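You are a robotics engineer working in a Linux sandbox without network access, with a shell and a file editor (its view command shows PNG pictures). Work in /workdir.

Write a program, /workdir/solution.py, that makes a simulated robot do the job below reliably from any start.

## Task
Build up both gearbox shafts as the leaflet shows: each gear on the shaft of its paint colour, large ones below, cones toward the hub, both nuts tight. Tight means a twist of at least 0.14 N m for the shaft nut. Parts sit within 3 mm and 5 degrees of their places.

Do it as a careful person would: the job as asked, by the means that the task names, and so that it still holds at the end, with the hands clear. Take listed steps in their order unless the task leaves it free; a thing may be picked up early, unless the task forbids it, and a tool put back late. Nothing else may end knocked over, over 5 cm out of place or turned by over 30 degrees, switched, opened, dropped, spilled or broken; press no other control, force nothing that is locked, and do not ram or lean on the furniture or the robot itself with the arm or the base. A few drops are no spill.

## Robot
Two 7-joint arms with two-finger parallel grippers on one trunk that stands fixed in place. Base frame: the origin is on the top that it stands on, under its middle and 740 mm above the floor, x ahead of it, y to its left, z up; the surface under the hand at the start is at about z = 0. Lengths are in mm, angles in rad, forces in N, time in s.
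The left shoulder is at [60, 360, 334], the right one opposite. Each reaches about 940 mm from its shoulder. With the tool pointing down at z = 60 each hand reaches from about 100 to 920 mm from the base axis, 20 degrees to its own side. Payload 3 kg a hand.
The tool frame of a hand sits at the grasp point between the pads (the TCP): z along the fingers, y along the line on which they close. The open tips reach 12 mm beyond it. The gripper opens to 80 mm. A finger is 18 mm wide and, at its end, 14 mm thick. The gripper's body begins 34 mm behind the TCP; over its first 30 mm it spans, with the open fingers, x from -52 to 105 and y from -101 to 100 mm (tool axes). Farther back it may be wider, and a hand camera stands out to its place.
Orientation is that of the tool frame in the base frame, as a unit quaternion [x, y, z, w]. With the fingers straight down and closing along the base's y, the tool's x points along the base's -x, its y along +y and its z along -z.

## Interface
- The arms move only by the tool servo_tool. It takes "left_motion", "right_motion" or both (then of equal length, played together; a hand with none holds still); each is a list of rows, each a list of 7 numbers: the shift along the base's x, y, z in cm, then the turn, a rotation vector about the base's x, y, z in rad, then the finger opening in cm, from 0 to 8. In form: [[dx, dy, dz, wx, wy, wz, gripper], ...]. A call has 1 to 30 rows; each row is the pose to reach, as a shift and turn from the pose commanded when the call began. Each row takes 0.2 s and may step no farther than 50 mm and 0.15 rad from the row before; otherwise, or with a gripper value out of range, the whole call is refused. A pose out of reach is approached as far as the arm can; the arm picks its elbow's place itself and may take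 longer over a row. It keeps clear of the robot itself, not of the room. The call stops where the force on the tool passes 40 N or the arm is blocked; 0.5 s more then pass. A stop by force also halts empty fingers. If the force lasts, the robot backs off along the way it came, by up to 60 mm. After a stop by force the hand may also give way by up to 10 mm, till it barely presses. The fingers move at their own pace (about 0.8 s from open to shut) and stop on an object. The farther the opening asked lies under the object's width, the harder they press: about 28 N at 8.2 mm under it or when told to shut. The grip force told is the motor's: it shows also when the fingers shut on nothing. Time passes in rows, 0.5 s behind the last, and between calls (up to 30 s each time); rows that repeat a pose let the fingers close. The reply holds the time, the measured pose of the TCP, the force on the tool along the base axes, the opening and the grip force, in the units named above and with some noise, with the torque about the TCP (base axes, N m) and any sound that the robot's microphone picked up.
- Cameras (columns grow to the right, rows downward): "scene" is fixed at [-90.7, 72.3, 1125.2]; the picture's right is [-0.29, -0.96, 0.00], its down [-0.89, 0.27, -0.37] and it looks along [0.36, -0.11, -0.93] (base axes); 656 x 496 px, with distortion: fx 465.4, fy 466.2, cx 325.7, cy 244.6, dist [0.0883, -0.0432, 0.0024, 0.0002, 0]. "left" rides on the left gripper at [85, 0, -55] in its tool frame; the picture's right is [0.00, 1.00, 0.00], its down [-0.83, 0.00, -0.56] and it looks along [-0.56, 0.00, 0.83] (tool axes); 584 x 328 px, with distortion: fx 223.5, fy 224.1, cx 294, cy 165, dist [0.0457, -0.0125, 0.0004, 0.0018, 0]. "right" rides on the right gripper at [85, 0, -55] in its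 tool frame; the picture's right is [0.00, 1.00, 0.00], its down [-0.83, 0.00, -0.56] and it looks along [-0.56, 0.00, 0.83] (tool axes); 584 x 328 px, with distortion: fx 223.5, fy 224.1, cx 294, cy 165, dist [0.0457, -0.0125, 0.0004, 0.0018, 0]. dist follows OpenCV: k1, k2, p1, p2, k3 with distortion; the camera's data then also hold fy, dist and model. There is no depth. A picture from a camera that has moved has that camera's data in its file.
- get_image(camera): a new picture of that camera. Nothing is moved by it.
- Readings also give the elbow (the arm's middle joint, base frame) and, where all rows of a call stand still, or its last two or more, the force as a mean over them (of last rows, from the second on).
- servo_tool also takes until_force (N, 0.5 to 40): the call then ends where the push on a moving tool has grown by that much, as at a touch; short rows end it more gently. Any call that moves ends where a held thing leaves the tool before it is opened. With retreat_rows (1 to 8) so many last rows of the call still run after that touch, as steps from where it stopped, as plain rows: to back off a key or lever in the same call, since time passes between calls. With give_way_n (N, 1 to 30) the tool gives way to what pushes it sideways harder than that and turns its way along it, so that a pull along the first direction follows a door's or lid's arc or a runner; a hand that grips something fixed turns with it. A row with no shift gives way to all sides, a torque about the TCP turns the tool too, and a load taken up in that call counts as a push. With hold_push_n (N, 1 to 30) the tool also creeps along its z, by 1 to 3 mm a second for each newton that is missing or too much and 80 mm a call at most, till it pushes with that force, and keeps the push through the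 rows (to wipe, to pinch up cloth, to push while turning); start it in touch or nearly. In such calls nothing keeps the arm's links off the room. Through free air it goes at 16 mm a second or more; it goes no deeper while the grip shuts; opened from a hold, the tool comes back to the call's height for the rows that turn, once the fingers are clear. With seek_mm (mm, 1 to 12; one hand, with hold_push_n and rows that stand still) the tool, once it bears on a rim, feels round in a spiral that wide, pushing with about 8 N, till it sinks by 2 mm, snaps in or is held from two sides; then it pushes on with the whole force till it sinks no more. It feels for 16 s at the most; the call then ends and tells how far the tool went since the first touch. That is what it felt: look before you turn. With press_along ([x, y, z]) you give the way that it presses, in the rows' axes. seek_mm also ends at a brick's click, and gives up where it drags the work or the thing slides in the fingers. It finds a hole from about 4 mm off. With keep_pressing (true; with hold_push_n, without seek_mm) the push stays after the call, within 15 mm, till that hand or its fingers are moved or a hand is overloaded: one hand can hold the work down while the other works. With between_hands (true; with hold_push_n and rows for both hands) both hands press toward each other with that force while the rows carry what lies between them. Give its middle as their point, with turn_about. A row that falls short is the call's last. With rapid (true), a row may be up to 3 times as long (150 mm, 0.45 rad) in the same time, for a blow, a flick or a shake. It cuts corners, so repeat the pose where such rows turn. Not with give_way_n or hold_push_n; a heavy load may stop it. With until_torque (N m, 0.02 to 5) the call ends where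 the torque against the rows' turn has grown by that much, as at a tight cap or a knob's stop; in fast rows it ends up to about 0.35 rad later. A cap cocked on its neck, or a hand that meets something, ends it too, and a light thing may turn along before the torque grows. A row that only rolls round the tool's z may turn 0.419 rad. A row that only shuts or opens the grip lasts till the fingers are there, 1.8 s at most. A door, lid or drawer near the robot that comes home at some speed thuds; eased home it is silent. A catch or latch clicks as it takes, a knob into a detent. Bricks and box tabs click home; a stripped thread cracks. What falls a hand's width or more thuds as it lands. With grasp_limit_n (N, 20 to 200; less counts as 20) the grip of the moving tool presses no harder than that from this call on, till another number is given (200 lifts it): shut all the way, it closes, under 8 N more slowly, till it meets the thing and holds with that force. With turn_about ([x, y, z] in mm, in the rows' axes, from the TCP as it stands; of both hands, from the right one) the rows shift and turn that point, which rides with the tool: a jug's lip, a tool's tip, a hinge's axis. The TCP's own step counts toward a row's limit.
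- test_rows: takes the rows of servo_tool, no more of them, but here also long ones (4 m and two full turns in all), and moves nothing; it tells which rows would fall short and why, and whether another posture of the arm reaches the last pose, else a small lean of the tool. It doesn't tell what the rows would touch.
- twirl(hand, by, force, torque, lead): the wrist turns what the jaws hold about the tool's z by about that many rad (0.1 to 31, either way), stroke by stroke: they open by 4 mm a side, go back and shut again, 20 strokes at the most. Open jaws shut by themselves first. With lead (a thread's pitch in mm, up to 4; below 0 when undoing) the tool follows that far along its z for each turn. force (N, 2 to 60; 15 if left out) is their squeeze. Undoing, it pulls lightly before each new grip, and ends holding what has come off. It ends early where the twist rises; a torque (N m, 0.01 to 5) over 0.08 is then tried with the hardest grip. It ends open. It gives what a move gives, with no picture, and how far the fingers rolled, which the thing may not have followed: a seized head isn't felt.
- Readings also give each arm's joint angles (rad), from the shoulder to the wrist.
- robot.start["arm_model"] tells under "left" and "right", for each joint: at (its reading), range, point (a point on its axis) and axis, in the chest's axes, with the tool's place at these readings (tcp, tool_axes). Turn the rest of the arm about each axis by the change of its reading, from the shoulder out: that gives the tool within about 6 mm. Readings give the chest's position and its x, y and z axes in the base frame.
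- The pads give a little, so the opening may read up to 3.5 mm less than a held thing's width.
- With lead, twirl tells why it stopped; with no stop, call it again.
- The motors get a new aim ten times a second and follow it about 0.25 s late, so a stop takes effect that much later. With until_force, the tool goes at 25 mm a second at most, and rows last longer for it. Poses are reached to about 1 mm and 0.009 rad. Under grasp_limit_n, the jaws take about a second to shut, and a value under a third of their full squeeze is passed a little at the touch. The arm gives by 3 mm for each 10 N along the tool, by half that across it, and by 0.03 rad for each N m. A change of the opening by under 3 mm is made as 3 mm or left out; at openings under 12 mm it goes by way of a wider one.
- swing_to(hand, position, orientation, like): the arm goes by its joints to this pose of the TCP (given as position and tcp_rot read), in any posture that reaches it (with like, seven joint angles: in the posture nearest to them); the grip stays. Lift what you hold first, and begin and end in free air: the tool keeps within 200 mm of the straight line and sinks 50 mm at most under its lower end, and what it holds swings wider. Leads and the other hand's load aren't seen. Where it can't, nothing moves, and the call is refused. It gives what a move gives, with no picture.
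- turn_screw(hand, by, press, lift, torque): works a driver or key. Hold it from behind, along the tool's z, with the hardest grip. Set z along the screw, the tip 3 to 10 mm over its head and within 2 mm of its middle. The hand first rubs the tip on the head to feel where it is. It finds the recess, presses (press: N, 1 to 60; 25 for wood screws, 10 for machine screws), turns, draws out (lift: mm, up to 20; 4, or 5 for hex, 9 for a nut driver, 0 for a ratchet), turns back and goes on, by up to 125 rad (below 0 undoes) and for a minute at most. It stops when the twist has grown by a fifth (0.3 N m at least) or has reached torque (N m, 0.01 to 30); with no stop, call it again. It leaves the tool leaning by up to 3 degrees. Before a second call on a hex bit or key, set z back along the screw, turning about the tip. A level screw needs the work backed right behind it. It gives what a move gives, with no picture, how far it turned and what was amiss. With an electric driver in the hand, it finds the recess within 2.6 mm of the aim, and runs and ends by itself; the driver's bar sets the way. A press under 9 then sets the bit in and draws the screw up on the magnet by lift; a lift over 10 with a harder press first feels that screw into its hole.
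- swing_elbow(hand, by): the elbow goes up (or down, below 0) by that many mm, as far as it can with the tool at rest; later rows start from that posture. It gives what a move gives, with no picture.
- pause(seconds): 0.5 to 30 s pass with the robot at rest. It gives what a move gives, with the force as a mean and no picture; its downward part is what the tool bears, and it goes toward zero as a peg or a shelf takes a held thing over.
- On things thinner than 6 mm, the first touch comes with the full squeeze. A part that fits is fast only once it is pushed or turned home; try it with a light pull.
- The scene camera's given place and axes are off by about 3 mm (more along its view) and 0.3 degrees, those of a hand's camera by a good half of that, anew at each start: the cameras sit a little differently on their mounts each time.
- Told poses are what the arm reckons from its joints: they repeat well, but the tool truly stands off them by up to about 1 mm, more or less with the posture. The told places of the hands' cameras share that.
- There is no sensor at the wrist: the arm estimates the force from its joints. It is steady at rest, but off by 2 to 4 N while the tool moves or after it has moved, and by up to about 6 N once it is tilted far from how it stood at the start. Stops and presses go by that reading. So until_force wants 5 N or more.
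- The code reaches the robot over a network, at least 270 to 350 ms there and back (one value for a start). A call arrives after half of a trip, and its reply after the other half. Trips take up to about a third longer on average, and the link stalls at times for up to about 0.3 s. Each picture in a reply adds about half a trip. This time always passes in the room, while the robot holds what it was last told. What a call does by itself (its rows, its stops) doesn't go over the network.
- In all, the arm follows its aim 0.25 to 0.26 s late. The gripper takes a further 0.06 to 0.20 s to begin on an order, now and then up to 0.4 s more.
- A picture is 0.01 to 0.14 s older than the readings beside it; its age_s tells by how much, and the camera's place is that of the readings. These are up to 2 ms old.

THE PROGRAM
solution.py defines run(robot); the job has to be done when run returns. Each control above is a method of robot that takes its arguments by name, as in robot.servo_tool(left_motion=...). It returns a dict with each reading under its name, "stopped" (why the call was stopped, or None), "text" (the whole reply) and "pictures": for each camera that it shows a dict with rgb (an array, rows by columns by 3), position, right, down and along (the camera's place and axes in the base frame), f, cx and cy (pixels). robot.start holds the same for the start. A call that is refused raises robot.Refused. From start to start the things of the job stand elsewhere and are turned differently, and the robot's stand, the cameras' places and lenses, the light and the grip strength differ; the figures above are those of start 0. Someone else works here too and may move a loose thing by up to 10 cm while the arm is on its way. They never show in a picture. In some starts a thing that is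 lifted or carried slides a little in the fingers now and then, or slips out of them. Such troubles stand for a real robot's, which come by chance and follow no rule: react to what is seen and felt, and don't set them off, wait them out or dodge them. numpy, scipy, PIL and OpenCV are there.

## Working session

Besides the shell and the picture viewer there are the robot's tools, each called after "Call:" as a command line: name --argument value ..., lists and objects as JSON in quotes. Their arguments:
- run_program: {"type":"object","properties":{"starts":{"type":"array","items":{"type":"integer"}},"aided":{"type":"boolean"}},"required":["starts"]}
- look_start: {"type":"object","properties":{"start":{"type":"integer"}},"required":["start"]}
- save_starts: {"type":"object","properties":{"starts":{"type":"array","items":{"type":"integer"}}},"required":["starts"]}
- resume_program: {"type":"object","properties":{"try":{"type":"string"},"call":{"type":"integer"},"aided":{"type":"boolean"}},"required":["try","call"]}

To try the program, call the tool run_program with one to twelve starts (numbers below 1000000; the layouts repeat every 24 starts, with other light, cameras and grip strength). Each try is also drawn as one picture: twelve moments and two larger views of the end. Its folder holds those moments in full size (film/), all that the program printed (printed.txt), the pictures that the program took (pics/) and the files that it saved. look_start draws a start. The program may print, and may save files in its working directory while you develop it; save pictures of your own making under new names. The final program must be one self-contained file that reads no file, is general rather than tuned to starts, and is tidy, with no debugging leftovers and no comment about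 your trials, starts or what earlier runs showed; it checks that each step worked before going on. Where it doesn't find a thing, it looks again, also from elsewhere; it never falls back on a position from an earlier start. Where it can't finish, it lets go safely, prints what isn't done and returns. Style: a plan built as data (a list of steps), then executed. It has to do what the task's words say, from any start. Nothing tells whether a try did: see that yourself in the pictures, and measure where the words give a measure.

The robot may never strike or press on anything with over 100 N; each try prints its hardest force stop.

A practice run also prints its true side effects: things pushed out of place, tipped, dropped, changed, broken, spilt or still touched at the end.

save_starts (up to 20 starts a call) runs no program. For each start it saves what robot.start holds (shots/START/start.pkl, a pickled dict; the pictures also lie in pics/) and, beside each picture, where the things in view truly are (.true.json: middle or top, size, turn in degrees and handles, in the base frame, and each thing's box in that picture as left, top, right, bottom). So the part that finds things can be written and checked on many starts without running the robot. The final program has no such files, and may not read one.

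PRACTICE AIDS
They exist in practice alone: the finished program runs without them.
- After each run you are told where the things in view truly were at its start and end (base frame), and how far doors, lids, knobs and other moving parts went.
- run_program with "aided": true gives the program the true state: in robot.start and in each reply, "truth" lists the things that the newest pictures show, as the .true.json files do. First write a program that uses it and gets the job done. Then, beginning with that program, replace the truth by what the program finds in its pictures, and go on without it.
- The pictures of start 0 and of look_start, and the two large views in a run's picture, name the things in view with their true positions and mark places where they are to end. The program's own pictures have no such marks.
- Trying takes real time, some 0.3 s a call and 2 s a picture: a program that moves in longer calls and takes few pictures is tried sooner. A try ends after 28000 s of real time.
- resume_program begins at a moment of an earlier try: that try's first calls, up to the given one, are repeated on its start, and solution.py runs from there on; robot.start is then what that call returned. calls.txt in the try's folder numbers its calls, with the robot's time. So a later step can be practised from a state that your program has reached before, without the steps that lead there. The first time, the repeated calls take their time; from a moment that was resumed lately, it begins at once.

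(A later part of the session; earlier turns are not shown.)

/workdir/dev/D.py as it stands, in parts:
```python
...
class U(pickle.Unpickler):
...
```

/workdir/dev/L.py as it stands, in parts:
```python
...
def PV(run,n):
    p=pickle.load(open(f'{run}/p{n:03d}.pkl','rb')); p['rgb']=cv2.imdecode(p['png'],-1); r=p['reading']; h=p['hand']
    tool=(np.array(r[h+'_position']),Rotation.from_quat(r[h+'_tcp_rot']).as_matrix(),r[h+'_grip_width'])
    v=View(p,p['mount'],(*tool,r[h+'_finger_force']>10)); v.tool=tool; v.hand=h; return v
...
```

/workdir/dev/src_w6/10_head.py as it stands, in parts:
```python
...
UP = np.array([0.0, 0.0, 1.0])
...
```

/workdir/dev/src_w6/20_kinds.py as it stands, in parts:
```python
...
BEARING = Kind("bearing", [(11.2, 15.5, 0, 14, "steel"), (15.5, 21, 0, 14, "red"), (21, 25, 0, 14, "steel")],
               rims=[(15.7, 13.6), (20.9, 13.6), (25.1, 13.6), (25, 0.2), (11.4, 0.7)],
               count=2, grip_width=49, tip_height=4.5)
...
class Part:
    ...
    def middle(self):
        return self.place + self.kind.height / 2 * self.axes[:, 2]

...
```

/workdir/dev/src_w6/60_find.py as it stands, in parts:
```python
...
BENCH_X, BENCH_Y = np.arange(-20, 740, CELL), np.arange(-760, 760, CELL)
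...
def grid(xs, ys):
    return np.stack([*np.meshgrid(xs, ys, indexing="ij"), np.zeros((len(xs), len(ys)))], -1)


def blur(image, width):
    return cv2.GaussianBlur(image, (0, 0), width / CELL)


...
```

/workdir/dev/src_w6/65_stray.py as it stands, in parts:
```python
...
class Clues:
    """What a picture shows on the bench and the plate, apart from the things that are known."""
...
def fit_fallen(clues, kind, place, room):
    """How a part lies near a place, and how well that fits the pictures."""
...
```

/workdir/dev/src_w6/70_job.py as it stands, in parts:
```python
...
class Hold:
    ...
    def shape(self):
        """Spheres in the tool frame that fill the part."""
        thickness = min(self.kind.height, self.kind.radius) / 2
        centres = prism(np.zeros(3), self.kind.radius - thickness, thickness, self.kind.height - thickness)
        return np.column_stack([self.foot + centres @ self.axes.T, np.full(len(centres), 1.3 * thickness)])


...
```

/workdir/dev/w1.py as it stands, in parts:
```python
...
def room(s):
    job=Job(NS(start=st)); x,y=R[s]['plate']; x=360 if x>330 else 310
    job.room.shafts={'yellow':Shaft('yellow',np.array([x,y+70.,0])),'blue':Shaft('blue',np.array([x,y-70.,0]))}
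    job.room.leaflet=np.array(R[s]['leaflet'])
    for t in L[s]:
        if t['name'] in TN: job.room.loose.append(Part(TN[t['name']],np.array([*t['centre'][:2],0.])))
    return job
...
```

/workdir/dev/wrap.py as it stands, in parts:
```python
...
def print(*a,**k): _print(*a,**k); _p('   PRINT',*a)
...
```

Call:
run_program --starts '[98,110,109,83,84,135]' --aided true

```text
start 98: the program ran to its end; ended at 1206 s after 445 calls; force stops 0; side effects: none; picture: runs/046_start98/film.png
truly, at the start (base frame, mm): ball bearing middle [288.0, 110.0, 7.0], turned 113.0 degrees; large yellow marked gear middle [474.0, 184.0, 14.0], turned 81.0 degrees; brass synchro ring middle [107.0, 177.0, 4.0], turned 26.0 degrees; synchro hub middle [495.0, 51.0, 11.0], turned 92.0 degrees; brass synchro ring middle [174.0, 272.0, 4.0], turned -149.0 degrees; small yellow marked gear middle [498.0, -157.0, 14.0], turned 26.0 degrees; ball bearing middle [217.0, -191.0, 7.0], turned 18.0 degrees; large blue marked gear middle [189.0, -353.0, 14.0], turned 121.0 degrees; brass synchro ring middle [188.0, -32.0, 4.0], turned 53.0 degrees; synchro hub middle [304.0, -339.0, 11.0], turned -159.0 degrees; brass synchro ring middle [174.0, -499.0, 4.0], turned 105.0 degrees; small blue marked gear middle [612.0, 221.0, 14.0], turned -93.0 degrees; shaft nut middle [336.0, 383.0, 7.0], turned 37.0 degrees; shaft nut middle [430.0, -276.0, 7.0], turned -70.0 degrees; leaflet middle [696.0, -101.0, 133.0], turned -89.0 degrees
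truly, at the end (base frame, mm): large yellow marked gear middle [360.0, -20.0, 68.0], turned 104.0 degrees; synchro hub middle [360.0, -20.0, 88.0], turned -165.0 degrees; brass synchro ring middle [360.0, -160.0, 99.0], turned -179.0 degrees; small yellow marked gear middle [360.0, -20.0, 109.0], turned -76.0 degrees; large blue marked gear middle [360.0, -160.0, 68.0], turned 156.0 degrees; synchro hub middle [360.0, -160.0, 88.0], turned -111.0 degrees; brass synchro ring middle [360.0, -20.0, 99.0], turned -161.0 degrees; small blue marked gear middle [360.0, -160.0, 109.0], turned -108.0 degrees; shaft nut middle [360.0, -160.0, 130.0], turned -31.0 degrees; shaft nut middle [360.0, -20.0, 130.0], turned -102.0 degrees
Trying again: the large blue gear has slipped out of the fingers.
Trying again: the left arm was stopped: stopped (left hand): the held thing left the tool; the commanded pose is now the measured one.
Trying again: the synchro hub has slipped out of the fingers.
Both shafts are built up and both nuts are tight.

start 110: the program ran to its end; ended at 1073 s after 375 calls; force stops 0; side effects: none; picture: runs/046_start110/film.png
truly, at the start (base frame, mm): ball bearing middle [215.0, 60.0, 7.0], turned -122.0 degrees; large yellow marked gear middle [247.0, 489.0, 14.0], turned 36.0 degrees; brass synchro ring middle [281.0, 307.0, 4.0], turned -93.0 degrees; synchro hub middle [363.0, 432.0, 11.0], turned 35.0 degrees; brass synchro ring middle [189.0, 297.0, 4.0], turned -93.0 degrees; small yellow marked gear middle [409.0, -195.0, 14.0], turned -78.0 degrees; ball bearing middle [275.0, -126.0, 7.0], turned 54.0 degrees; large blue marked gear middle [522.0, 85.0, 14.0], turned -169.0 degrees; brass synchro ring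 middle [256.0, -37.0, 4.0], turned 21.0 degrees; synchro hub middle [244.0, -263.0, 11.0], turned 126.0 degrees; brass synchro ring middle [408.0, -304.0, 4.0], turned 85.0 degrees; small blue marked gear middle [541.0, 296.0, 14.0], turned 37.0 degrees; shaft nut middle [398.0, -89.0, 7.0], turned 47.0 degrees; shaft nut middle [441.0, 183.0, 7.0], turned -73.0 degrees; leaflet middle [698.0, 92.0, 133.0], turned -90.0 degrees
truly, at the end (base frame, mm): large yellow marked gear middle [360.0, 180.0, 68.0], turned -31.0 degrees; brass synchro ring middle [360.0, 180.0, 99.0], turned -153.0 degrees; synchro hub middle [360.0, 180.0, 88.0], turned -11.0 degrees; brass synchro ring middle [360.0, 40.0, 99.0], turned -80.0 degrees; small yellow marked gear middle [360.0, 180.0, 109.0], turned -92.0 degrees; large blue marked gear middle [360.0, 40.0, 68.0], turned 173.0 degrees; synchro hub middle [360.0, 40.0, 88.0], turned 169.0 degrees; small blue marked gear middle [360.0, 40.0, 109.0], turned 35.0 degrees; shaft nut middle [360.0, 180.0, 130.0], turned 31.0 degrees; shaft nut middle [360.0, 40.0, 130.0], turned -10.0 degrees
Both shafts are built up and both nuts are tight.

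start 109: the program ran to its end; ended at 366 s after 170 calls; force stops 0; side effects: none; picture: runs/046_start109/film.png
truly, at the start (base frame, mm): ball bearing middle [223.0, 125.0, 7.0], turned 15.0 degrees; large yellow marked gear middle [343.0, 118.0, 14.0], turned 83.0 degrees; brass synchro ring middle [177.0, 8.0, 4.0], turned 105.0 degrees; synchro hub middle [260.0, -57.0, 11.0], turned 73.0 degrees; brass synchro ring middle [302.0, 248.0, 4.0], turned -31.0 degrees; small yellow marked gear middle [152.0, -127.0, 14.0], turned -147.0 degrees; ball bearing middle [274.0, -578.0, 7.0], turned 144.0 degrees; large blue marked gear middle [510.0, 23.0, 14.0], turned -153.0 degrees; brass synchro ring middle [460.0, -375.0, 4.0], turned 103.0 degrees; synchro hub middle [206.0, -233.0, 11.0], turned 0.0 degrees; brass synchro ring middle [447.0, -477.0, 4.0], turned 9.0 degrees; small blue marked gear middle [498.0, 173.0, 14.0], turned -60.0 degrees; shaft nut middle [225.0, 243.0, 7.0], turned 31.0 degrees; shaft nut middle [395.0, -349.0, 7.0], turned 16.0 degrees; leaflet middle [694.0, -81.0, 133.0], turned -88.0 degrees
truly, at the end (base frame, mm): ball bearing middle [219.0, 123.0, 7.0], turned 19.0 degrees; large yellow marked gear middle [343.0, 118.0, 14.0], turned 83.0 degrees; brass synchro ring middle [177.0, 8.0, 4.0], turned 105.0 degrees; synchro hub middle [260.0, -57.0, 11.0], turned 73.0 degrees; brass synchro ring middle [302.0, 248.0, 4.0], turned -31.0 degrees; small yellow marked gear middle [152.0, -127.0, 14.0], turned -147.0 degrees; large blue marked gear middle [510.0, 23.0, 14.0], turned -153.0 degrees; brass synchro ring middle [460.0, -375.0, 4.0], turned 103.0 degrees; synchro hub middle [206.0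, -233.0, 11.0], turned 0.0 degrees; brass synchro ring middle [447.0, -477.0, 4.0], turned 9.0 degrees; small blue marked gear middle [498.0, 173.0, 14.0], turned -60.0 degrees; shaft nut middle [225.0, 243.0, 7.0], turned 31.0 degrees; camshaft bearing cap middle [280.0, 875.0, 9.0], turned -90.0 degrees; camshaft middle [420.0, 849.0, 36.0], turned -90.0 degrees
Trying again: the bearing has slipped out of the fingers.
Stopped: no bearing is to be seen. Not done:
- put a bearing on the yellow shaft
- seat that bearing
- put a bearing on the blue shaft
- seat that bearing
- put a large yellow gear on the yellow shaft
- seat that large yellow gear
- put a large blue gear on the blue shaft
- seat that large blue gear
- put a synchro ring on the yellow shaft
- seat that synchro ring
- put a synchro ring on the blue shaft
- seat that synchro ring
- put a synchro hub on the yellow shaft
- seat that synchro hub
- put a synchro hub on the blue shaft
- seat that synchro hub
- put a synchro ring on the yellow shaft
- seat that synchro ring
- put a synchro ring on the blue shaft
- seat that synchro ring
- put a small yellow gear on the yellow shaft
- seat that small yellow gear
- put a small blue gear on the blue shaft
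- seat that small blue gear
- put a shaft nut on the yellow shaft
- tighten that shaft nut
- put a shaft nut on the blue shaft
- tighten that shaft nut

start 83: the program ran to its end; ended at 370 s after 181 calls; force stops 0; side effects: none; picture: runs/046_start83/film.png
truly, at the start (base frame, mm): ball bearing middle [294.0, 190.0, 7.0], turned 162.0 degrees; large yellow marked gear middle [182.0, 72.0, 14.0], turned 51.0 degrees; brass synchro ring middle [224.0, 291.0, 4.0], turned 127.0 degrees; synchro hub middle [433.0, 424.0, 11.0], turned 49.0 degrees; brass synchro ring middle [284.0, 377.0, 4.0], turned 44.0 degrees; small yellow marked gear middle [440.0, 50.0, 14.0], turned -49.0 degrees; ball bearing middle [265.0, -470.0, 7.0], turned -149.0 degrees; large blue marked gear middle [245.0, -81.0, 14.0], turned 2.0 degrees; brass synchro ring middle [491.0, -52.0, 4.0], turned -139.0 degrees; synchro hub middle [204.0, -213.0, 11.0], turned -20.0 degrees; brass synchro ring middle [383.0, -262.0, 4.0], turned 36.0 degrees; small blue marked gear middle [550.0, 352.0, 14.0], turned 164.0 degrees; shaft nut middle [421.0, 212.0, 7.0], turned -94.0 degrees; leaflet middle [660.0, -81.0, 133.0], turned -95.0 degrees
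truly, at the end (base frame, mm): ball bearing middle [246.0, 174.0, 7.0], turned 121.0 degrees; large yellow marked gear middle [182.0, 72.0, 14.0], turned 51.0 degrees; brass synchro ring middle [224.0, 291.0, 4.0], turned 127.0 degrees; synchro hub middle [433.0, 424.0, 11.0], turned 49.0 degrees; brass synchro ring middle [284.0, 377.0, 4.0], turned 44.0 degrees; small yellow marked gear middle [440.0, 50.0, 14.0], turned -49.0 degrees; ball bearing middle [265.0, -470.0, 7.0], turned -149.0 degrees; large blue marked gear middle [245.0, -81.0, 14.0], turned 2.0 degrees; brass synchro ring middle [491.0, -52.0, 4.0], turned -139.0 degrees; synchro hub middle [204.0, -213.0, 11.0], turned -20.0 degrees; brass synchro ring middle [383.0, -262.0, 4.0], turned 36.0 degrees; small blue marked gear middle [550.0, 352.0, 14.0], turned 164.0 degrees; shaft nut middle [421.0, 212.0, 7.0], turned -94.0 degrees; shaft nut middle [392.0, -187.0, 7.0], turned 121.0 degrees
Trying again: the right arm was stopped: stopped (right hand): the held thing left the tool; the commanded pose is now the measured one.
Stopped: no bearing is to be seen. Not done:
- put a bearing on the yellow shaft
- seat that bearing
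- put a bearing on the blue shaft
- seat that bearing
- put a large yellow gear on the yellow shaft
- seat that large yellow gear
- put a large blue gear on the blue shaft
- seat that large blue gear
- put a synchro ring on the yellow shaft
- seat that synchro ring
- put a synchro ring on the blue shaft
- seat that synchro ring
- put a synchro hub on the yellow shaft
- seat that synchro hub
- put a synchro hub on the blue shaft
- seat that synchro hub
- put a synchro ring on the yellow shaft
- seat that synchro ring
- put a synchro ring on the blue shaft
- seat that synchro ring
- put a small yellow gear on the yellow shaft
- seat that small yellow gear
- put a small blue gear on the blue shaft
- seat that small blue gear
- put a shaft nut on the yellow shaft
- tighten that shaft nut
- put a shaft nut on the blue shaft
- tighten that shaft nut

start 84: the program ran to its end; ended at 980 s after 353 calls; force stops 0; side effects: none; picture: runs/046_start84/film.png
truly, at the start (base frame, mm): ball bearing middle [231.0, -92.0, 7.0], turned -168.0 degrees; large yellow marked gear middle [204.0, 53.0, 14.0], turned -104.0 degrees; brass synchro ring middle [335.0, 99.0, 4.0], turned 94.0 degrees; synchro hub middle [260.0, 353.0, 11.0], turned 166.0 degrees; brass synchro ring middle [368.0, 356.0, 4.0], turned 166.0 degrees; small yellow marked gear middle [515.0, -159.0, 14.0], turned -78.0 degrees; ball bearing middle [221.0, -255.0, 7.0], turned 166.0 degrees; large blue marked gear middle [560.0, -410.0, 14.0], turned 164.0 degrees; brass synchro ring middle [163.0, -515.0, 4.0], turned -133.0 degrees; synchro hub middle [405.0, -320.0, 11.0], turned -71.0 degrees; brass synchro ring middle [505.0, -285.0, 4.0], turned -34.0 degrees; small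 blue marked gear middle [450.0, 120.0, 14.0], turned -166.0 degrees; shaft nut middle [472.0, 190.0, 7.0], turned 31.0 degrees; shaft nut middle [509.0, -506.0, 7.0], turned -124.0 degrees; leaflet middle [693.0, -111.0, 133.0], turned -93.0 degrees
truly, at the end (base frame, mm): large yellow marked gear middle [360.0, -20.0, 68.0], turned -175.0 degrees; synchro hub middle [360.0, -160.0, 88.0], turned 107.0 degrees; small yellow marked gear middle [360.0, -20.0, 109.0], turned 15.0 degrees; ball bearing middle [360.0, -160.0, 47.0], turned -152.0 degrees; large blue marked gear middle [360.0, -160.0, 68.0], turned 152.0 degrees; brass synchro ring middle [360.0, -160.0, 99.0], turned -10.0 degrees; synchro hub middle [360.0, -20.0, 88.0], turned -67.0 degrees; brass synchro ring middle [360.0, -21.0, 99.0], turned -15.0 degrees; small blue marked gear middle [360.0, -160.0, 109.0], turned -151.0 degrees; shaft nut middle [360.0, -20.0, 130.0], turned 37.0 degrees; shaft nut middle [360.0, -160.0, 130.0], turned -115.0 degrees
Both shafts are built up and both nuts are tight.

start 135: the program ran to its end; ended at 1027 s after 378 calls; force stops 0; side effects: none; picture: runs/046_start135/film.png
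truly, at the start (base frame, mm): ball bearing middle [305.0, -284.0, 7.0], turned -14.0 degrees; large yellow marked gear middle [555.0, 197.0, 14.0], turned -154.0 degrees; brass synchro ring middle [507.0, -44.0, 4.0], turned 91.0 degrees; small yellow marked gear middle [485.0, -262.0, 14.0], turned 65.0 degrees; ball bearing middle [394.0, -321.0, 7.0], turned 175.0 degrees; large blue marked gear middle [453.0, -152.0, 14.0], turned 160.0 degrees; brass synchro ring middle [205.0, -528.0, 4.0], turned -94.0 degrees; synchro hub middle [161.0, -258.0, 11.0], turned 30.0 degrees; brass synchro ring middle [314.0, -440.0, 4.0], turned -21.0 degrees; small blue marked gear middle [315.0, 368.0, 14.0], turned -39.0 degrees; shaft nut middle [325.0, 185.0, 7.0], turned 21.0 degrees; shaft nut middle [485.0, -404.0, 7.0], turned 168.0 degrees; leaflet middle [668.0, -117.0, 133.0], turned -93.0 degrees
truly, at the end (base frame, mm): ball bearing middle [360.0, -160.0, 47.0], turned -152.0 degrees; large yellow marked gear middle [360.0, -20.0, 68.0], turned -147.0 degrees; brass synchro ring middle [360.0, -160.0, 99.0], turned 95.0 degrees; synchro hub middle [360.0, -20.0, 88.0], turned -176.0 degrees; small yellow marked gear middle [360.0, -20.0, 109.0], turned 99.0 degrees; large blue marked gear middle [360.0, -160.0, 68.0], turned 15.0 degrees; brass synchro ring middle [360.0, -20.0, 99.0], turned 0.0 degrees; synchro hub middle [360.0, -160.0, 88.0], turned -26.0 degrees; small blue marked gear middle [360.0, -160.0, 109.0], turned -99.0 degrees; shaft nut middle [360.0, -160.0, 130.0], turned 31.0 degrees; shaft nut middle [360.0, -20.0, 130.0], turned 173.0 degrees; camshaft middle [420.0, 849.0, 36.0], turned -90.0 degrees
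Trying again: the shaft nut does not go over the shaft.
Both shafts are built up and both nuts are tight.
```

```bash
cd /workdir && for s in 109 83; do echo == $s; awk '/## put a bearing/{f=1} f' runs/046_start$s/log.txt | cut -c1-200 | head -75; done
```

```text
== 109
## put a bearing on the yellow shaft call 68 25
     69  158.2 servo_ r [360.2 -19.8 230.2] [0.4 0.6 0.1] 65.0   
     70  160.3 swing_ r [222.3 126.1  71.3] [ 1.  -0.8  1.1] 65.0   
   way 193 right 76 yaw 30 tilt 0 [ 1.25  0.38 -0.    2.35  0.    0.4   0.73] 
     71 pic [ 85.28   0.36 -55.48]
   found 1 [('bearing', 222, 124, 0.83)]
   loc bearing 0.86 [222.35 125.06   0.  ] [('l bearing', [223.0, 125.0, 7.0], 0, [0.0, 14.0])]
     72  164.7 servo_ r [222.4 125.   16. ] [ 0.7 -0.1 -0.1] 65.0   
     73  166.8 servo_ r [222.4 125.1  16.2] [ 0.9 -0.2 -0.1] 49.1   
     74  168.5 servo_ r [222.  126.3  71.4] [-0.4 -0.8 -0.3] 11.1 stopped in row 3 (right hand): the held thing left the tool  
   TROUBLE the bearing has slipped out of the fingers
   PRINT Trying again: the bearing has slipped out of the fingers.
     75  170.2 servo_ r [222.1 126.2  71.6] [-0.3 -0.9 -0.1] 65.4   
     76  171.9 servo_ r [222.  125.8 168.4] [0.6 0.1 0.3] 65.4   
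     77  173.9 swing_ r [221.7 126.  165.2] [ 0.5  0.  -0.9] 65.4   
   way 2 right 60 yaw -9 tilt 0 [ 1.25  0.16 -0.    2.35  0.    0.63  1.4 ] 
     78 pic [ 85.35   0.48 -55.49]
     79  177.7 swing_ r [222.2 126.3 164.5] [-0.2 -0.2  0.5] 65.4   
   way 2 right 61 yaw 72 tilt 0 [ 1.25  0.16 -0.    2.35  0.    0.63 -0.  ] 
     80 pic [ 85.46   0.82 -55.52]
     81  181.2 swing_ r [222.3 126.2 164.4] [ 0.5 -0.2  0.1] 65.4   
   way 2 right 61 yaw 152 tilt 0 [ 1.25  0.16 -0.    2.35  0.    0.63 -1.4 ] 
     82 pic [ 85.     0.83 -55.66]
     83  184.9 swing_ r [222.  126.4 165. ] [ 0.5 -1.2 -0.3] 65.4   
   way 2 right 60 yaw -128 tilt 0 [ 1.25  0.16 -0.    2.35  0.    0.63 -2.8 ] 
     84 pic [ 85.31   0.7  -55.22]
     85  190.4 swing_ r [222.5 126.2 230.3] [ 0.1  0.6 -0.8] 65.4   
   way 1 right 61 yaw 72 tilt 0 [ 1.25  0.03 -0.    2.32  0.    0.79 -0.  ] 
     86 pic [ 85.55   0.62 -55.14]
   found 4 [('chro ring', 302, 246, 0.92), ('shaft nut', 226, 242, 0.89), ('llow gear', 342, 118, 0.86), ('bearing', 218, 122, 0.81)]
   loc large yellow gear 0.86 [342.78 116.96   0.  ] [('rked gear', [343.0, 118.0, 14.0], 0, [0.0, 27.0])]
   loc synchro ring 0.78 [301.7  247.47   0.  ] [('chro ring', [302.0, 248.0, 4.0], 0, [0.0, 8.0])]
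   loc shaft nut 0.98 [225.54 243.47   0.  ] [('shaft nut', [225.0, 243.0, 7.0], 0, [0.0, 13.0])]
   fallen bearing 0.45 [239.85 522.79  11.46] [0.08 0.17 0.98] []
   fallen bearing 0.49 [252.68 536.79   7.  ] [0. 0. 1.] []
   fallen bearing 0.5 [227.32 530.74  11.06] [-0.14  0.09  0.99] []
     87  198.2 swing_ r [ 635.  -452.8  448.1] [ 0.1 -1.4  0.5] 65.4   
     88  201.3 swing_ r [ 237.7 -816.   368.2] [ 0.8 -0.2  0.5] 65.4   
     89  204.3 swing_ l [256.8 559.7 167.4] [-0.1  0.6 -0.5] 79.9   
   way 2 left 0 yaw 125 tilt 14 [-0.79 -0.38 -0.    2.92 -0.    0.86  1.4 ] 
     90 pic [ 86.11  -0.3  -53.53]
     91  208.6 swing_ l [256.4 560.1 166.8] [-1.1  0.  -0.7] 79.9   
   way 2 left 1 yaw 46 tilt 14 [-0.79 -0.38 -0.    2.92 -0.    0.86  0.  ] 
     92 pic [ 86.02   0.02 -53.98]
     93  212.2 swing_ l [256.  559.7 166.8] [-0.5  0.4 -1.2] 79.9   
   way 2 left 1 yaw -34 tilt 14 [-0.8  -0.38  0.    2.92 -0.    0.86 -1.4 ] 
     94 pic [ 85.82  -0.18 -54.09]
     95  215.7 swing_ l [256.3 559.7 166.9] [-0.9  0.   0.4] 79.9   
   way 2 left 0 yaw -115 tilt 14 [-0.79 -0.38 -0.    2.92 -0.    0.86 -2.8 ] 
     96 pic [ 85.65   0.09 -54.15]
     97  221.2 swing_ l [267.1 571.1 230.2] [-0.7  0.7 -1.3] 79.9   
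   way 2 left 8 yaw 46 tilt 14 [-0.79 -0.49  0.    2.81 -0.    1.08 -0.  ] 
     98 pic [ 85.67   0.14 -53.53]
   found 0 []
   fallen bearing 0.32 [203.22 558.31  25.49] [ 0.86 -0.25  0.45] []
   fallen bearing 0.29 [260.44 550.28  25.49] [-0.16 -0.88  0.45] []
   fallen bearing 0.33 [282.28 590.74  25.5 ] [-0.77 -0.46  0.44] []
     99  228.4 swing_ l [282.3 564.6 167.7] [-2.6  0.7  0.1] 79.9   
   way 2 left 5 yaw 122 tilt 14 [-0.74 -0.31 -0.    2.85 -0.    0.85  1.4 ] 
    100 pic [ 86.04   0.06 -53.81]
    101  232.1 swing_ l [282.6 564.3 167.2] [-1.5  0.5 -0.7] 79.9   
   way 2 left 7 yaw 43 tilt 14 [-0.74 -0.31  0.    2.85 -0.    0.85 -0.  ] 
    102 pic [ 86.2   -0.55 -53.67]
    103  235.7 swing_ l [282.6 564.3 167.2] [-0.7  0.4 -0.4] 79.9   
   way 2 left 7 yaw -37 tilt 14 [-0.74 -0.31  0.    2.85 -0.    0.85 -1.4 ] 
    104 pic [ 85.92  -0.11 -53.46]
    105  239.3 swing_ l [282.6 564.1 167.2] [-0.6  2.1 -1.4] 79.9   
   way 2 left 6 yaw -118 tilt 14 [-0.74 -0.31 -0.    2.85 -0.    0.85 -2.8 ] 
    106 pic [ 86.     0.11 -53.51]
    107  244.8 swing_ l [294.6 575.3 230.6] [-0.9  0.  -0.7] 79.9   
   way 2 left 11 yaw 43 tilt 14 [-0.74 -0.41  0.    2.74 -0.    1.06 -0.  ] 
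    108 pic [ 86.     0.24 -53.6 ]
   found 0 []
   fallen bearing 0.35 [195.1  560.65  25.59] [0.9  0.03 0.43] []
   fallen bearing 0.3 [266.82 567.39  25.49] [0.86 0.25 0.45] []
== 83
## put a bearing on the yellow shaft call 68 23
     69  146.4 servo_ r [360.5  80.  229.9] [ 0.3  0.2 -0.7] 65.0   
     70  148.2 swing_ r [292.2 190.   71.3] [-0.8 -0.2  0.2] 65.0   
   way 133 right 74 yaw 75 tilt 0 [ 1.17  0.55  0.    2.04  0.    0.55 -0.14] 
     71 pic [ 85.42   1.   -55.01]
   found 2 [('shaft nut', 420, 210, 0.87), ('bearing', 294, 190, 0.81)]
   loc shaft nut 0.84 [420.47 211.59   0.  ] [('shaft nut', [421.0, 212.0, 7.0], 0, [0.0, 13.0])]
   loc bearing 0.88 [293.19 190.03   0.  ] [('l bearing', [294.0, 190.0, 7.0], 0, [0.0, 14.0])]
     72  152.1 servo_ r [293.4 189.8  16.3] [-0.8 -0.5  0.4] 65.0   
     73  153.7 servo_ r [293.4 190.1  16.4] [-0.4 -0.1 -0.2] 0.0   
     74  155.3 servo_ r [293.4 190.1  16.4] [-0.5 -0.1 -0.3] 65.3   
     75  156.7 servo_ r [292.6 189.5  71.4] [ 0.  -0.3 -0.1] 65.3   
     76  159.6 swing_ r [196.9 162.1  50.4] [0.6 0.2 0.4] 65.3   
     77  161.6 swing_ r [294.  190.1  71.6] [-1.3 -0.4 -1.2] 65.3   
   way 125 right 73 yaw -30 tilt 0 [ 1.17  0.55  0.    2.04 -0.    0.55  1.69] 
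     78 pic [ 85.38   0.45 -55.2 ]
   found 1 [('bearing', 204, 174, 0.77)]
   loc bearing 0.73 [204.5 173.    0. ] [('l bearing', [205.0, 172.0, 7.0], 0, [0.0, 14.0])]
     79  164.4 swing_ r [294.5 190.8 111.8] [ 1.  -0.3 -1.5] 65.3   
     80  171.5 swing_ r [205.1 172.9  71.4] [1.  0.1 0.5] 65.3   
   way 144 right 74 yaw -120 tilt 0 [ 1.31  0.46 -0.    2.21  0.    0.47 -2.88] 
     81 pic [ 85.33   0.46 -55.2 ]
   found 1 [('bearing', 206, 174, 0.82)]
   loc bearing 0.9 [205.05 173.02   0.  ] [('l bearing', [205.0, 172.0, 7.0], 0, [0.0, 14.0])]
     82  175.7 servo_ r [205.7 172.9  16.1] [-0.3 -0.5  0.9] 65.3   
     83  177.6 servo_ r [205.8 173.   16.4] [-0.3 -0.4  1.1] 48.8   
     84  178.9 servo_ r [204.9 173.   71.6] [ 0.6  0.1 -0.9] 48.8   
     85  181.3 swing_ r [256.7 172.6 117.7] [ 0.4 -0.3 -0.2] 4.0 stopped (right hand): the held thing left the tool  
   TROUBLE the right arm was stopped: stopped (right hand): the held thing left the tool; the commanded pose is now the measured one
   PRINT Trying again: the right arm was stopped: stopped (right hand): the held thing left the tool; the commanded pose is now the measured one.
     86  182.9 servo_ r [255.4 172.6 117. ] [ 0.1  0.1 -0.3] 65.3   
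     87  184.3 servo_ r [255.  172.5 167.1] [ 0.3 -0.2 -1.6] 65.3   
     88  190.2 swing_ r [257.1 172.2 165.2] [ 0.6 -0.4 -0.5] 65.3   
   way 2 right 60 yaw -10 tilt 0 [1.22 0.29 0.   2.15 0.   0.7  1.4 ] 
     89 pic [ 85.16   0.6  -55.62]
     90  193.5 swing_ r [257.5 172.4 165.1] [ 0.3 -0.3  0.3] 65.3   
   way 2 right 61 yaw 70 tilt 0 [ 1.22  0.29 -0.    2.15  0.    0.7  -0.  ] 
     91 pic [ 85.14   0.79 -55.17]
     92  196.8 swing_ r [257.4 172.7 164.8] [ 0.3 -1.5  0.1] 65.3   
   way 2 right 61 yaw 150 tilt 0 [ 1.22  0.29 -0.    2.15  0.    0.7  -1.4 ] 
     93 pic [ 85.47   0.48 -55.32]
     94  200.2 swing_ r [256.8 172.6 164.9] [-0.2  0.2  0.3] 65.3   
   way 2 right 60 yaw -130 tilt 0 [ 1.22  0.29  0.    2.15  0.    0.7  -2.8 ] 
     95 pic [ 85.43   0.69 -55.24]
     96  205.3 swing_ r [257.3 172.6 229.8] [-0.2 -0.3 -0.9] 65.3   
   way 1 right 57 yaw 70 tilt 0 [ 1.22  0.18 -0.    2.12  0.    0.85 -0.  ] 
     97 pic [ 85.1    0.56 -55.48]
   found 3 [('chro ring', 226, 290, 0.9), ('shaft nut', 418, 210, 0.87), ('bearing', 246, 172, 0.81)]
   loc synchro ring 0.79 [224.53 290.76   0.  ] [('chro ring', [224.0, 291.0, 4.0], 0, [0.0, 8.0])]
   loc shaft nut 0.99 [421.47 211.95   0.  ] [('shaft nut', [421.0, 212.0, 7.0], 0, [0.0, 13.0])]
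   fallen bearing 0.45 [291.51 613.5   25.5 ] [-0.77 -0.46  0.44] []
   fallen bearing 0.46 [419.61 621.67  13.52] [-0.22  0.16  0.96] []
   fallen bearing 0.48 [419.68 634.79   8.48] [0.   0.06 1.  ] []
     98  212.3 swing_ r [ 621.3 -445.7  436.1] [ 0.5 -0.4  0.6] 65.3   
     99  215.3 swing_ r [ 237.6 -816.6  368.2] [-0.2  0.2 -0.5] 65.3   
    100  218.2 swing_ l [419.7 633.8 165. ] [-2.5  0.2  0.2] 79.9   
   way 3 left 60 yaw 118 tilt 0 [-0.65  0.01  0.    2.55 -0.    0.58  1.4 ] [-0.15 -0.    0.15 -0.   -0.01  0.    0.01]
    101 pic [ 85.43  -0.07 -53.79]
    102  221.5 swing_ l [419.7 634.9 164.8] [-0.4  1.9  1.7] 79.9   
   way 3 left 61 yaw 37 tilt 0 [-0.65  0.01 -0.    2.55 -0.    0.58  0.  ] [-0.13  0.    0.13 -0.   -0.   -0.   -0.  ]
    103 pic [ 85.8   -0.07 -53.8 ]
    104  224.9 swing_ l [419.8 634.9 164.6] [-1.5  0.6 -0.6] 79.9   
   way 3 left 61 yaw -43 tilt 0 [-0.65  0.01 -0.    2.55 -0.    0.58 -1.4 ] [-0.12  0.    0.12 -0.   -0.    0.    0.  ]
    105 pic [ 85.85  -0.31 -53.67]
    106  228.2 swing_ l [419.9 635.1 164.4] [-2.5 -0.7  0. ] 79.9   
   way 3 left 60 yaw -123 tilt 0 [-0.65  0.01 -0.    2.55 -0.    0.58 -2.8 ] [-0.1  0.   0.1 -0.  -0.  -0.   0. ]
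    107 pic [ 85.76   0.01 -53.82]
    108  233.4 swing_ l [419.9 634.3 230.1] [-3.7 -0.2 -0.4] 79.9   
   way 3 left 61 yaw 37 tilt 0 [-0.65 -0.13 -0.    2.51 -0.    0.76  0.  ] 
    109 pic [ 85.84   0.04 -53.47]
   found 0 []
   fallen bearing 0.3 [398.64 650.4   25.49] [-0.68 -0.58  0.45] []
   fallen bearing 0.31 [427.46 649.62  25.59] [-0.9   0.03  0.43] []
   fallen bearing 0.34 [350.24 656.24  25.58] [ 0.9  -0.06  0.43] []
    110  240.4 swing_ l [420.  621.4 165.3] [-4.6  0.9 -0.6] 79.9   
```

```bash
cd /workdir && cat dev/D.py dev/k1.py dev/L.py dev/ed.py; for s in 109 83; do echo == $s; grep -E "fallen|found" runs/046_start$s/log.txt | cut -c1-160 | tail -14; done
```

```text
from L import *
class U(pickle.Unpickler):
    def persistent_load(s,p):
        if p[0]=='kind': return [k for k in KINDS if k.name==p[1]][0]
        return globals()[p[0]](**{k:v for k,v in p[1].items() if k in globals()[p[0]].__dataclass_fields__})
def cases(pat='runs/044*'):
    for f in sorted(glob.glob(f'/workdir/{pat}/d[0-9]*.pkl')):
        S=U(open(f,'rb')).load(); run=os.path.dirname(f); S['run']=run; S['id']=run[-3:]+f[-8:-4]
        S['bench']=np.unpackbits(S['bench'])[:len(BENCH_X)*len(BENCH_Y)].reshape(len(BENCH_X),-1)>0
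        a,b,c=S['pics']; S['circle']=[n for n in pics(run) if a<n<=b]; S['tour']=[n for n in pics(run) if b<n<=c]
        yield S
def crop(v,c,size=220,mm=130):
    u=v.project(c); d=np.linalg.norm(c-v.centre); k=size/(mm/d*224); M=np.array([[k,0,size/2-k*u[0]],[0,k,size/2-k*u[1]]])
    return gam(cv2.warpAffine(v.rgb.astype(np.uint8)[:,:,::-1].copy(),M,(size,size),flags=cv2.INTER_CUBIC),0.8),M
def best_views(V,c,n=2):
    ok=[v for v in V if v.shows(v.project(c+np.array([[0,0,0],[25,0,0],[-25,0,0],[0,25,0],[0,-25,0]]))).all()]
    return sorted(ok,key=lambda v:np.linalg.norm(v.centre-c))[:n]
def sheet(ims,cols,f='/workdir/dev/o.png'):
    ims=ims+[ims[0]*0]*(-len(ims)%cols); cv2.imwrite(f,np.vstack([np.hstack(ims[i:i+cols]) for i in range(0,len(ims),cols)]))
if __name__=='__main__':
    ims=[]
    for S in cases():
        t=S['true']
        if t and t['tilt']>5:
            c=np.array(t['centre']); V=[PV(S['run'],n) for n in S['circle']]
            for v in best_views(V,c):
                im,_=crop(v,c); cv2.putText(im,f"{S['id']} {t['tilt']}",(3,14),0,0.5,(0,255,255),1); ims.append(im)
    sheet(ims,6)
from D import *
def overlay(v,part,size=220):
    im,M=crop(v,part.middle(),size,max(90,3.6*part.kind.radius)); a=np.linspace(0,6.283,40); k=part.kind
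    for r,z,col in [(k.radius,k.solids[k.solids[:,1].argmax(),2],(255,0,255)),(k.radius,k.solids[k.solids[:,1].argmax(),3],(0,255,0)),(k.bore,k.height,(0,255,0)),(k.bore,0,(255,0,255))]:
        P=part.place+np.column_stack([r*np.cos(a),r*np.sin(a),0*a+z])@part.axes.T
        for q in v.project(P): cv2.circle(im,tuple(np.round((M@[*q,1])*8).astype(int).tolist()),7,col,-1,cv2.LINE_AA,3)
    return im
if __name__=='__main__':
  ims=[]; C=list(cases())
  for S in C[int(sys.argv[1]):int(sys.argv[2])]:
    t0=time.process_time(); V=[PV(S['run'],n) for n in S['circle']]; kind=S['kind']; room=S['room']
    if not V: continue
    cl=[Clues(v,room,S['bench']) for v in V]
    R=sorted([fit_fallen(cl,kind,p,room) for p in odd_places(cl,kind,2)],key=lambda r:-r[0]); f,p=R[0]; t=S['true']
    tilt=np.degrees(np.arccos(np.clip(p.axes[2,2],-1,1)))
    print(S['id'],kind.name[-11:],[round(float(r[0]),2) for r in R],p.middle().round(1),round(tilt),'|',t and (t['centre'],t['tilt']),round(time.process_time()-t0))
    B=best_views(V,p.middle())
    for v in (B+V)[:2]:
        im=overlay(v,p); cv2.putText(im,f"{S['id']} {f:.2f} {tilt:.0f}",(3,14),0,0.5,(0,255,255),1); ims.append(im)
  sheet(ims,8,sys.argv[3])
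import sys,os; sys.path.insert(0,'/workdir/dev')
from cam import *
import json,time
for f in sorted(glob.glob('/workdir/src/*.py')): exec(compile(open(f).read(),f,'exec'))
np.set_printoptions(precision=2,suppress=True,linewidth=170)
TN={'ball bearing':BEARING,'brass synchro ring':RING,'synchro hub':HUB,'shaft nut':NUT,**{f'large {c} marked gear':LARGE[c] for c in LARGE},**{f'small {c} marked gear':SMALL[c] for c in SMALL}}
def LV(path,hand=None):
    p=pickle.load(open(path,'rb')); tool=None
    if hand and 'reading' in p:
        r=p['reading']; tool=(np.array(r[hand+'_position']),Rotation.from_quat(r[hand+'_tcp_rot']).as_matrix(),r[hand+'_grip_width'])
    return View(p,tool=tool)
def survey_views(run): return [LV(f,f.split('_')[-2]) for f in sorted(glob.glob(f'{run}/survey_*_*.pkl'))]
def truth_of(vs):
    T={}
    for v in vs:
        for t in v.picture['truth']:
            T[t['name'],tuple(np.round(t['centre'][:2],-1))]=t
    return list(T.values())
from types import SimpleNamespace as NS
def draw(s,half=45,size=450,zc=None,text=''):
    v=s.view; pts,px,_=s.outline(); c=s.place+(s.kind.height/2 if zc is None else zc)*s.axes[:,2]
    u=v.project(c); d=np.linalg.norm(c-v.centre); h=half/d*v.picture['f']*1.1; k=-size/2/h
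    M=np.array([[k,0,size/2-k*u[0]],[0,k,size/2-k*u[1]]])
    im=gam(cv2.warpAffine((v.rgb*(0.6+0.4*v.free[:,:,None])).astype(np.uint8)[:,:,::-1].copy(),M,(size,size),flags=cv2.INTER_CUBIC),0.7)
    for q in px: cv2.circle(im,tuple(np.round((M@[*q,1])*8).astype(int).tolist()),10,(255,0,255),-1,cv2.LINE_AA,3)
    cv2.putText(im,text,(4,16),0,0.5,(0,255,255),1)
    return im
def PV(run,n):
    p=pickle.load(open(f'{run}/p{n:03d}.pkl','rb')); p['rgb']=cv2.imdecode(p['png'],-1); r=p['reading']; h=p['hand']
    tool=(np.array(r[h+'_position']),Rotation.from_quat(r[h+'_tcp_rot']).as_matrix(),r[h+'_grip_width'])
    v=View(p,p['mount'],(*tool,r[h+'_finger_force']>10)); v.tool=tool; v.hand=h; return v
def pics(run): return sorted(int(f[-7:-4]) for f in glob.glob(f'{run}/p[0-9][0-9][0-9].pkl'))
def held(v):
    p,R,w=v.tool
    if w>79: return None
    for t in v.picture['truth'] or []:
        if t['name'] in TN and np.linalg.norm(p-t['centre'])<25 and abs(TN[t['name']].grip_width-w)<4: return t
def sub(f,a,b):
    f='/workdir/src/'+f; s=open(f).read(); assert s.count(a)==1,(f,a,s.count(a)); open(f,'w').write(s.replace(a,b))
== 109
   found 0 []
   fallen bearing 0.35 [195.1  560.65  25.59] [0.9  0.03 0.43] []
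   fallen bearing 0.3 [266.82 567.39  25.49] [0.86 0.25 0.45] []
   fallen bearing 0.32 [293.62 598.64  25.5 ] [-0.46 -0.77  0.44] []
   found 0 []
   fallen bearing 0.33 [202.31 557.93  25.6 ] [ 0.9  -0.03  0.43] []
   fallen bearing 0.29 [263.94 564.92  25.49] [ 0.86 -0.25  0.45] []
   fallen bearing 0.33 [281.   597.26  25.5 ] [-0.46 -0.77  0.44] []
   fallen bearing 0.41 [461.29 529.86  25.54] [-0.28 -0.86  0.44] []
   fallen bearing 0.38 [299.49 610.22  25.52] [-0.13 -0.89  0.44] []
   fallen bearing 0.42 [477.36 529.11  25.49] [ 0.25 -0.86  0.45] []
   fallen bearing 0.37 [281.39 594.36  25.49] [ 0.86 -0.25  0.45] []
   fallen bearing 0.35 [282.57 541.38  25.5 ] [ 0.46 -0.77  0.44] []
   fallen bearing 0.41 [464.24 540.1   25.5 ] [-0.77 -0.46  0.44] []
== 83
   found 0 []
   fallen bearing 0.33 [417.4  641.17  25.54] [-0.28 -0.86  0.44] []
   fallen bearing 0.32 [424.68 638.82  25.5 ] [-0.46 -0.77  0.44] []
   fallen bearing 0.36 [351.43 653.83  25.54] [ 0.86 -0.28  0.44] []
   found 0 []
   fallen bearing 0.33 [262.54 644.62  25.54] [ 0.28 -0.86  0.44] []
   fallen bearing 0.34 [228.69 648.28  25.5 ] [ 0.46 -0.77  0.44] []
   fallen bearing 0.41 [413.17 643.25  17.44] [0.33 0.3  0.89] []
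   fallen bearing 0.37 [287.04 632.36  25.49] [-0.25 -0.86  0.45] []
   fallen bearing 0.38 [361.38 632.32  25.49] [-0.25 -0.86  0.45] []
   fallen bearing 0.4 [430.86 633.17  25.5 ] [-0.46 -0.77  0.44] []
   fallen bearing 0.38 [257.08 633.11  25.54] [ 0.28 -0.86  0.44] []
   fallen bearing 0.37 [234.94 633.69  25.5 ] [ 0.46 -0.77  0.44] []
   fallen bearing 0.42 [429.58 643.15  17.44] [0.33 0.3  0.89] []
```

```bash
cd /workdir && grep -n -E "##|TROUBLE|PRINT|fallen|still|!!" runs/046_start98/log.txt | cut -c1-170 | grep -B1 -A1 -E "TROUBLE|fallen|still|!!"; grep -n -B14 -A30 "does not go over" runs/046_start135/log.txt | cut -c1-200 | head -70
```

```text
216:## put a large blue gear on the blue shaft call 160 52
229:   TROUBLE the large blue gear has slipped out of the fingers
230:   PRINT Trying again: the large blue gear has slipped out of the fingers.
251:   fallen large blue gear 1.09 [ 202.65 -363.89   15.12] [-0.03 -0.03  1.  ] [('rked gear', [202.0, -363.0, 14.0], 0, [0.0, 27.0])]
252:   fallen large blue gear 0.0 [ 347.95 -173.99   51.22] [-0.97  0.09  0.23] []
253:   fallen large blue gear -0.01 [ 345.65 -190.48   45.6 ] [-0.86 -0.28 -0.43] []
272:## seat that large blue gear call 192 61
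--
332:## put a synchro hub on the yellow shaft call 230 66
346:   TROUBLE the left arm was stopped: stopped (left hand): the held thing left the tool; the commanded pose is now the measured one
347:   PRINT Trying again: the left arm was stopped: stopped (left hand): the held thing left the tool; the commanded pose is now the measured one.
366:   fallen synchro hub 1.54 [498.65  58.47  11.89] [-0.03 -0.    1.  ] [('nchro hub', [499.0, 57.0, 11.0], 0, [0.0, 22.0])]
367:   fallen synchro hub -0.04 [369.02 -90.    41.06] [-0.51 -0.34  0.79] []
368:   fallen synchro hub 0.0 [ 363.22 -170.87   30.81] [-0.98  0.17  0.08] [('chro ring', [360.0, -160.0, 77.0], 0, [73.0, 81.0]), ('rked gear', [360.0, -160.0, 68.0], 0
387:## seat that synchro hub call 264 73
391:## put a synchro hub on the blue shaft call 266 74
403:   TROUBLE the synchro hub has slipped out of the fingers
404:   PRINT Trying again: the synchro hub has slipped out of the fingers.
424:   fallen synchro hub 1.57 [ 320.   -337.8    11.89] [0.   0.03 1.  ] [('nchro hub', [320.0, -337.0, 11.0], 0, [0.0, 22.0])]
425:   fallen synchro hub 0.01 [ 366.92 -180.57   45.27] [ 0.61 -0.59  0.53] []
426:   fallen synchro hub 0.0 [ 364.5  -183.22   45.13] [ 0.53 -0.65  0.55] []
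445:## seat that synchro hub call 298 80
493-    334 pic [ 86.37  -0.04 -54.58]
494-   fit shaft nut [-0.13 -0.28  0.74 -0.   -0.  ] 0.64 [ 359.78 -158.94  158.74] [('shaft nut', [361.0, -160.0, 165.0], 1, [158.0, 172.0]), ('rked gear', [360.0, -160.0, 109.0], 0, [95.0, 123.0])]
495-   fit shaft nut [-1.44 -0.22  2.56  0.   -0.01] 0.88 [ 359.19 -157.81  160.55] [('shaft nut', [361.0, -160.0, 165.0], 1, [158.0, 172.0]), ('rked gear', [360.0, -160.0, 109.0], 0, [95.0, 123.0])]
496-    335  807.6 servo_ l [ 360.6 -160.7  158.1] [ 0.4  1.3 -2.7] 26.6   
497-    336  809.2 servo_ l [ 360.5 -160.5  154.3] [-0.8 -0.3 -1. ] 26.3 stopped in row 4 (left hand): FORCE  
498-    337  815.9 servo_ l [ 361.1 -161.4  149.9] [-1.6  0.1  0.8] 23.4 stopped in row 3 (left hand): it sank and bears again, or is held from two sides  
499-02, 1.14, 0.003]
500-right_elbow: [66.0, -376.8, 660.0]
501-left joints allow a turn about the tool's z of: [4.189, -2.443]
502-the left tool went since the first touch: [0.1, -0.4, -1.0]
503-chest position: [-0.1, -0.1, 334.1]
504-chest axes: [[1.0, 0.0, 0.0], [0.0, 1.0, 0.0], [0.0, 0.0, 1.0]]
505-stopped in row 3 (left hand): it sank and bears again, or is held from two sides; the commanded pose is now the measured one
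506-    338  817.1 servo_ l [ 360.8 -160.8  169.5] [ 0.3  0.2 -1.2] 23.0   
507:   TROUBLE the shaft nut does not go over the shaft
508:   PRINT Trying again: the shaft nut does not go over the shaft.
509-    339  819.8 swing_ l [527.4 182.8  75.1] [-0.3 -0.8 -1.6] 23.0   
510-    340  822.0 swing_ l [509.9 247.5  65.9] [-0.7 -2.1 -1.2] 23.0   
511-   way 15 left 61 yaw -14 tilt 15 [ 0.24  0.37  0.    2.32 -0.    0.71 -0.  ] 
512-    341  823.4 servo_ l [509.9 247.8  24. ] [ 0.  -1.8 -3. ] 23.0   
513-    342  824.8 servo_ l [510.6 247.5  22. ] [-1.1 -2.4 -1.2] 23.0 stopped in row 3 (left hand): FORCE  
514-    343  826.0 servo_ l [510.5 247.5  22. ] [-1.  -2.3 -1.6] 40.0   
515-    344  827.4 servo_ l [509.7 247.7  75.5] [-0.1 -0.3 -0.9] 40.0   
516-    345  829.8 swing_ l [508.3 247.3  70.5] [-0.1 -1.4  0.4] 40.0   
517-   way 211 left 79 yaw -60 tilt 0 [ 0.25  0.29  0.    2.52 -0.    0.31 -0.8 ] 
518-    346 pic [ 85.76   0.01 -53.49]
519-   found 1 [('shaft nut', 510, 248, 0.82)]
520-   loc shaft nut 0.96 [509.23 248.5    0.  ] [('shaft nut', [510.0, 248.0, 7.0], 0, [0.0, 13.0])]
521-    347  833.4 servo_ l [509.  247.9  15.6] [-1.5  0.1  1.7] 40.0   
522-    348  834.8 servo_ l [509.2 247.9  15.8] [-0.8 -1.2  1.9] 25.6   
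523-    349  836.2 servo_ l [508.2 247.6  70.2] [ 1.  -2.1  0.5] 25.6   
524-    350  839.3 swing_ l [ 360.6 -158.5  173.3] [ 1.3  0.3 -1. ] 25.6   
525-   way 24 left 61 yaw -60 tilt 0 [ 1.05  0.36  0.    2.02 -0.    0.76  0.  ] 
526-    351 pic [ 85.66   0.21 -53.92]
527-   fit shaft nut [-0.19  0.08  0.57 -0.   -0.01] 0.91 [ 360.38 -158.04  158.06] [('shaft nut', [361.0, -160.0, 164.0], 1, [157.0, 171.0]), ('rked gear', [360.0, -160.0, 109.0], 0, [95.0, 123.0])]
528-   fit shaft nut [-0.39  0.08  0.75 -0.   -0.01] 0.92 [ 360.32 -157.92  158.24] [('shaft nut', [361.0, -160.0, 164.0], 1, [157.0, 171.0]), ('rked gear', [360.0, -160.0, 109.0], 0, [95.0, 123.0])]
529-    352  841.7 servo_ l [ 360.7 -160.   157.4] [ 1.5 -0.3 -0.9] 25.6   
530-    353  843.8 servo_ l [ 360.2 -160.   148.3] [ 1.4  0.7 -1. ] 23.4 stopped in row 6 (left hand): FORCE  
531-    354  845.0 servo_ l [ 360.2 -160.   148.3] [ 1.4  0.6 -1.5] 40.3   
532-    355  846.0 servo_ l [ 360.1 -159.7  167.8] [-0.6  0.1 -1.3] 40.3   
533-## tighten that shaft nut call 355 53
534-    356  847.5 servo_ l [ 359.7 -159.4  167.5] [-0.4 -0.6 -0.3] 20.5   
535-    357  850.0 servo_ l [ 359.9 -159.2  157.7] [ 0.5  1.2 -0.6] 20.5 stopped in row 8 (left hand): FORCE  
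536-    358  850.9 servo_ l [ 359.8 -158.9  167.6] [ 0.6 -2.2  0. ] 20.5   
537-    359  852.5 servo_ l [ 359.9 -158.9  167.8] [ 0.5 -2.1  0. ] 40.3   
538-    360  853.5 servo_ l [ 359.9 -159.1  148.6] [ 0.7  0.1 -1.6] 40.3   
```

```bash
cd /workdir/dev && cat > k3.py <<'EOF'
from D import *
from k1 import overlay
def state(run,n):
    S=U(open(f'/workdir/runs/{run}/s{n:03d}.pkl','rb')).load(); S['bench']=np.unpackbits(S['bench'])[:len(BENCH_X)*len(BENCH_Y)].reshape(len(BENCH_X),-1)>0; return S
if __name__=='__main__':
  ims=[]
  for run,ns,c,gone in [('046_start109',range(78,87,2),[219,123,7],[223,125]),('046_start83',range(89,98,2),[246,174,7],[294,190])]:
    S=state(run,68); room=S['room']; room.loose=[p for p in room.loose if np.linalg.norm(p.place[:2]-gone)>10]
    V=[PV('/workdir/runs/'+run,n) for n in ns]; cl=[Clues(v,room,S['bench']) for v in V]
    t=time.time(); f,p=fit_fallen(cl,BEARING,np.array(c,float)+[5,5,4],room); print(f,p.middle(),p.axes[:,2],time.time()-t)
    kind=BEARING
    points = grid(BENCH_X[::2], BENCH_Y[::2]) + (kind.height / 2 + 4) * UP
    odds, seen = zip(*(clue.odds(points, kind) for clue in cl))
    odd = sum(np.clip(each.max(-1), -0.3, 2) for each in odds) / (sum(seen) + 1)
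    b=blur(np.float32(odd), 0.3 * kind.radius)
    ims.append(np.hstack([cv2.resize(np.clip(x*255+60,0,255).astype(np.uint8)[::-1,::-1],None,fx=2,fy=2) for x in (odd,b)]))
    cv2.imwrite(f'/workdir/dev/{"ab"[len(ims)-1]}.png',np.hstack([v.rgb[:,:,::-1] for v in (V[1],V[4])]))
  a=np.vstack([cv2.imread('/workdir/dev/a.png'),cv2.imread('/workdir/dev/b.png')]); m=cv2.cvtColor(np.vstack(ims),cv2.COLOR_GRAY2BGR)
  cv2.imwrite('/workdir/dev/o.png',np.vstack([np.pad(a,((0,0),(0,m.shape[1]-a.shape[1]),(0,0))),m]))
EOF
python k3.py
```

```text
0.6089615192870885 [218.07 122.82   7.75] [-0.03 -0.    1.  ] 0.9452590942382812
0.6072554816460961 [246.35 173.82   7.75] [-0.03 -0.    1.  ] 0.9529862403869629[ WARN:0@1.716] global loadsave.cpp:1063 imwrite_ Unsupported depth image for selected encoder is fallbacked to CV_8U.
```

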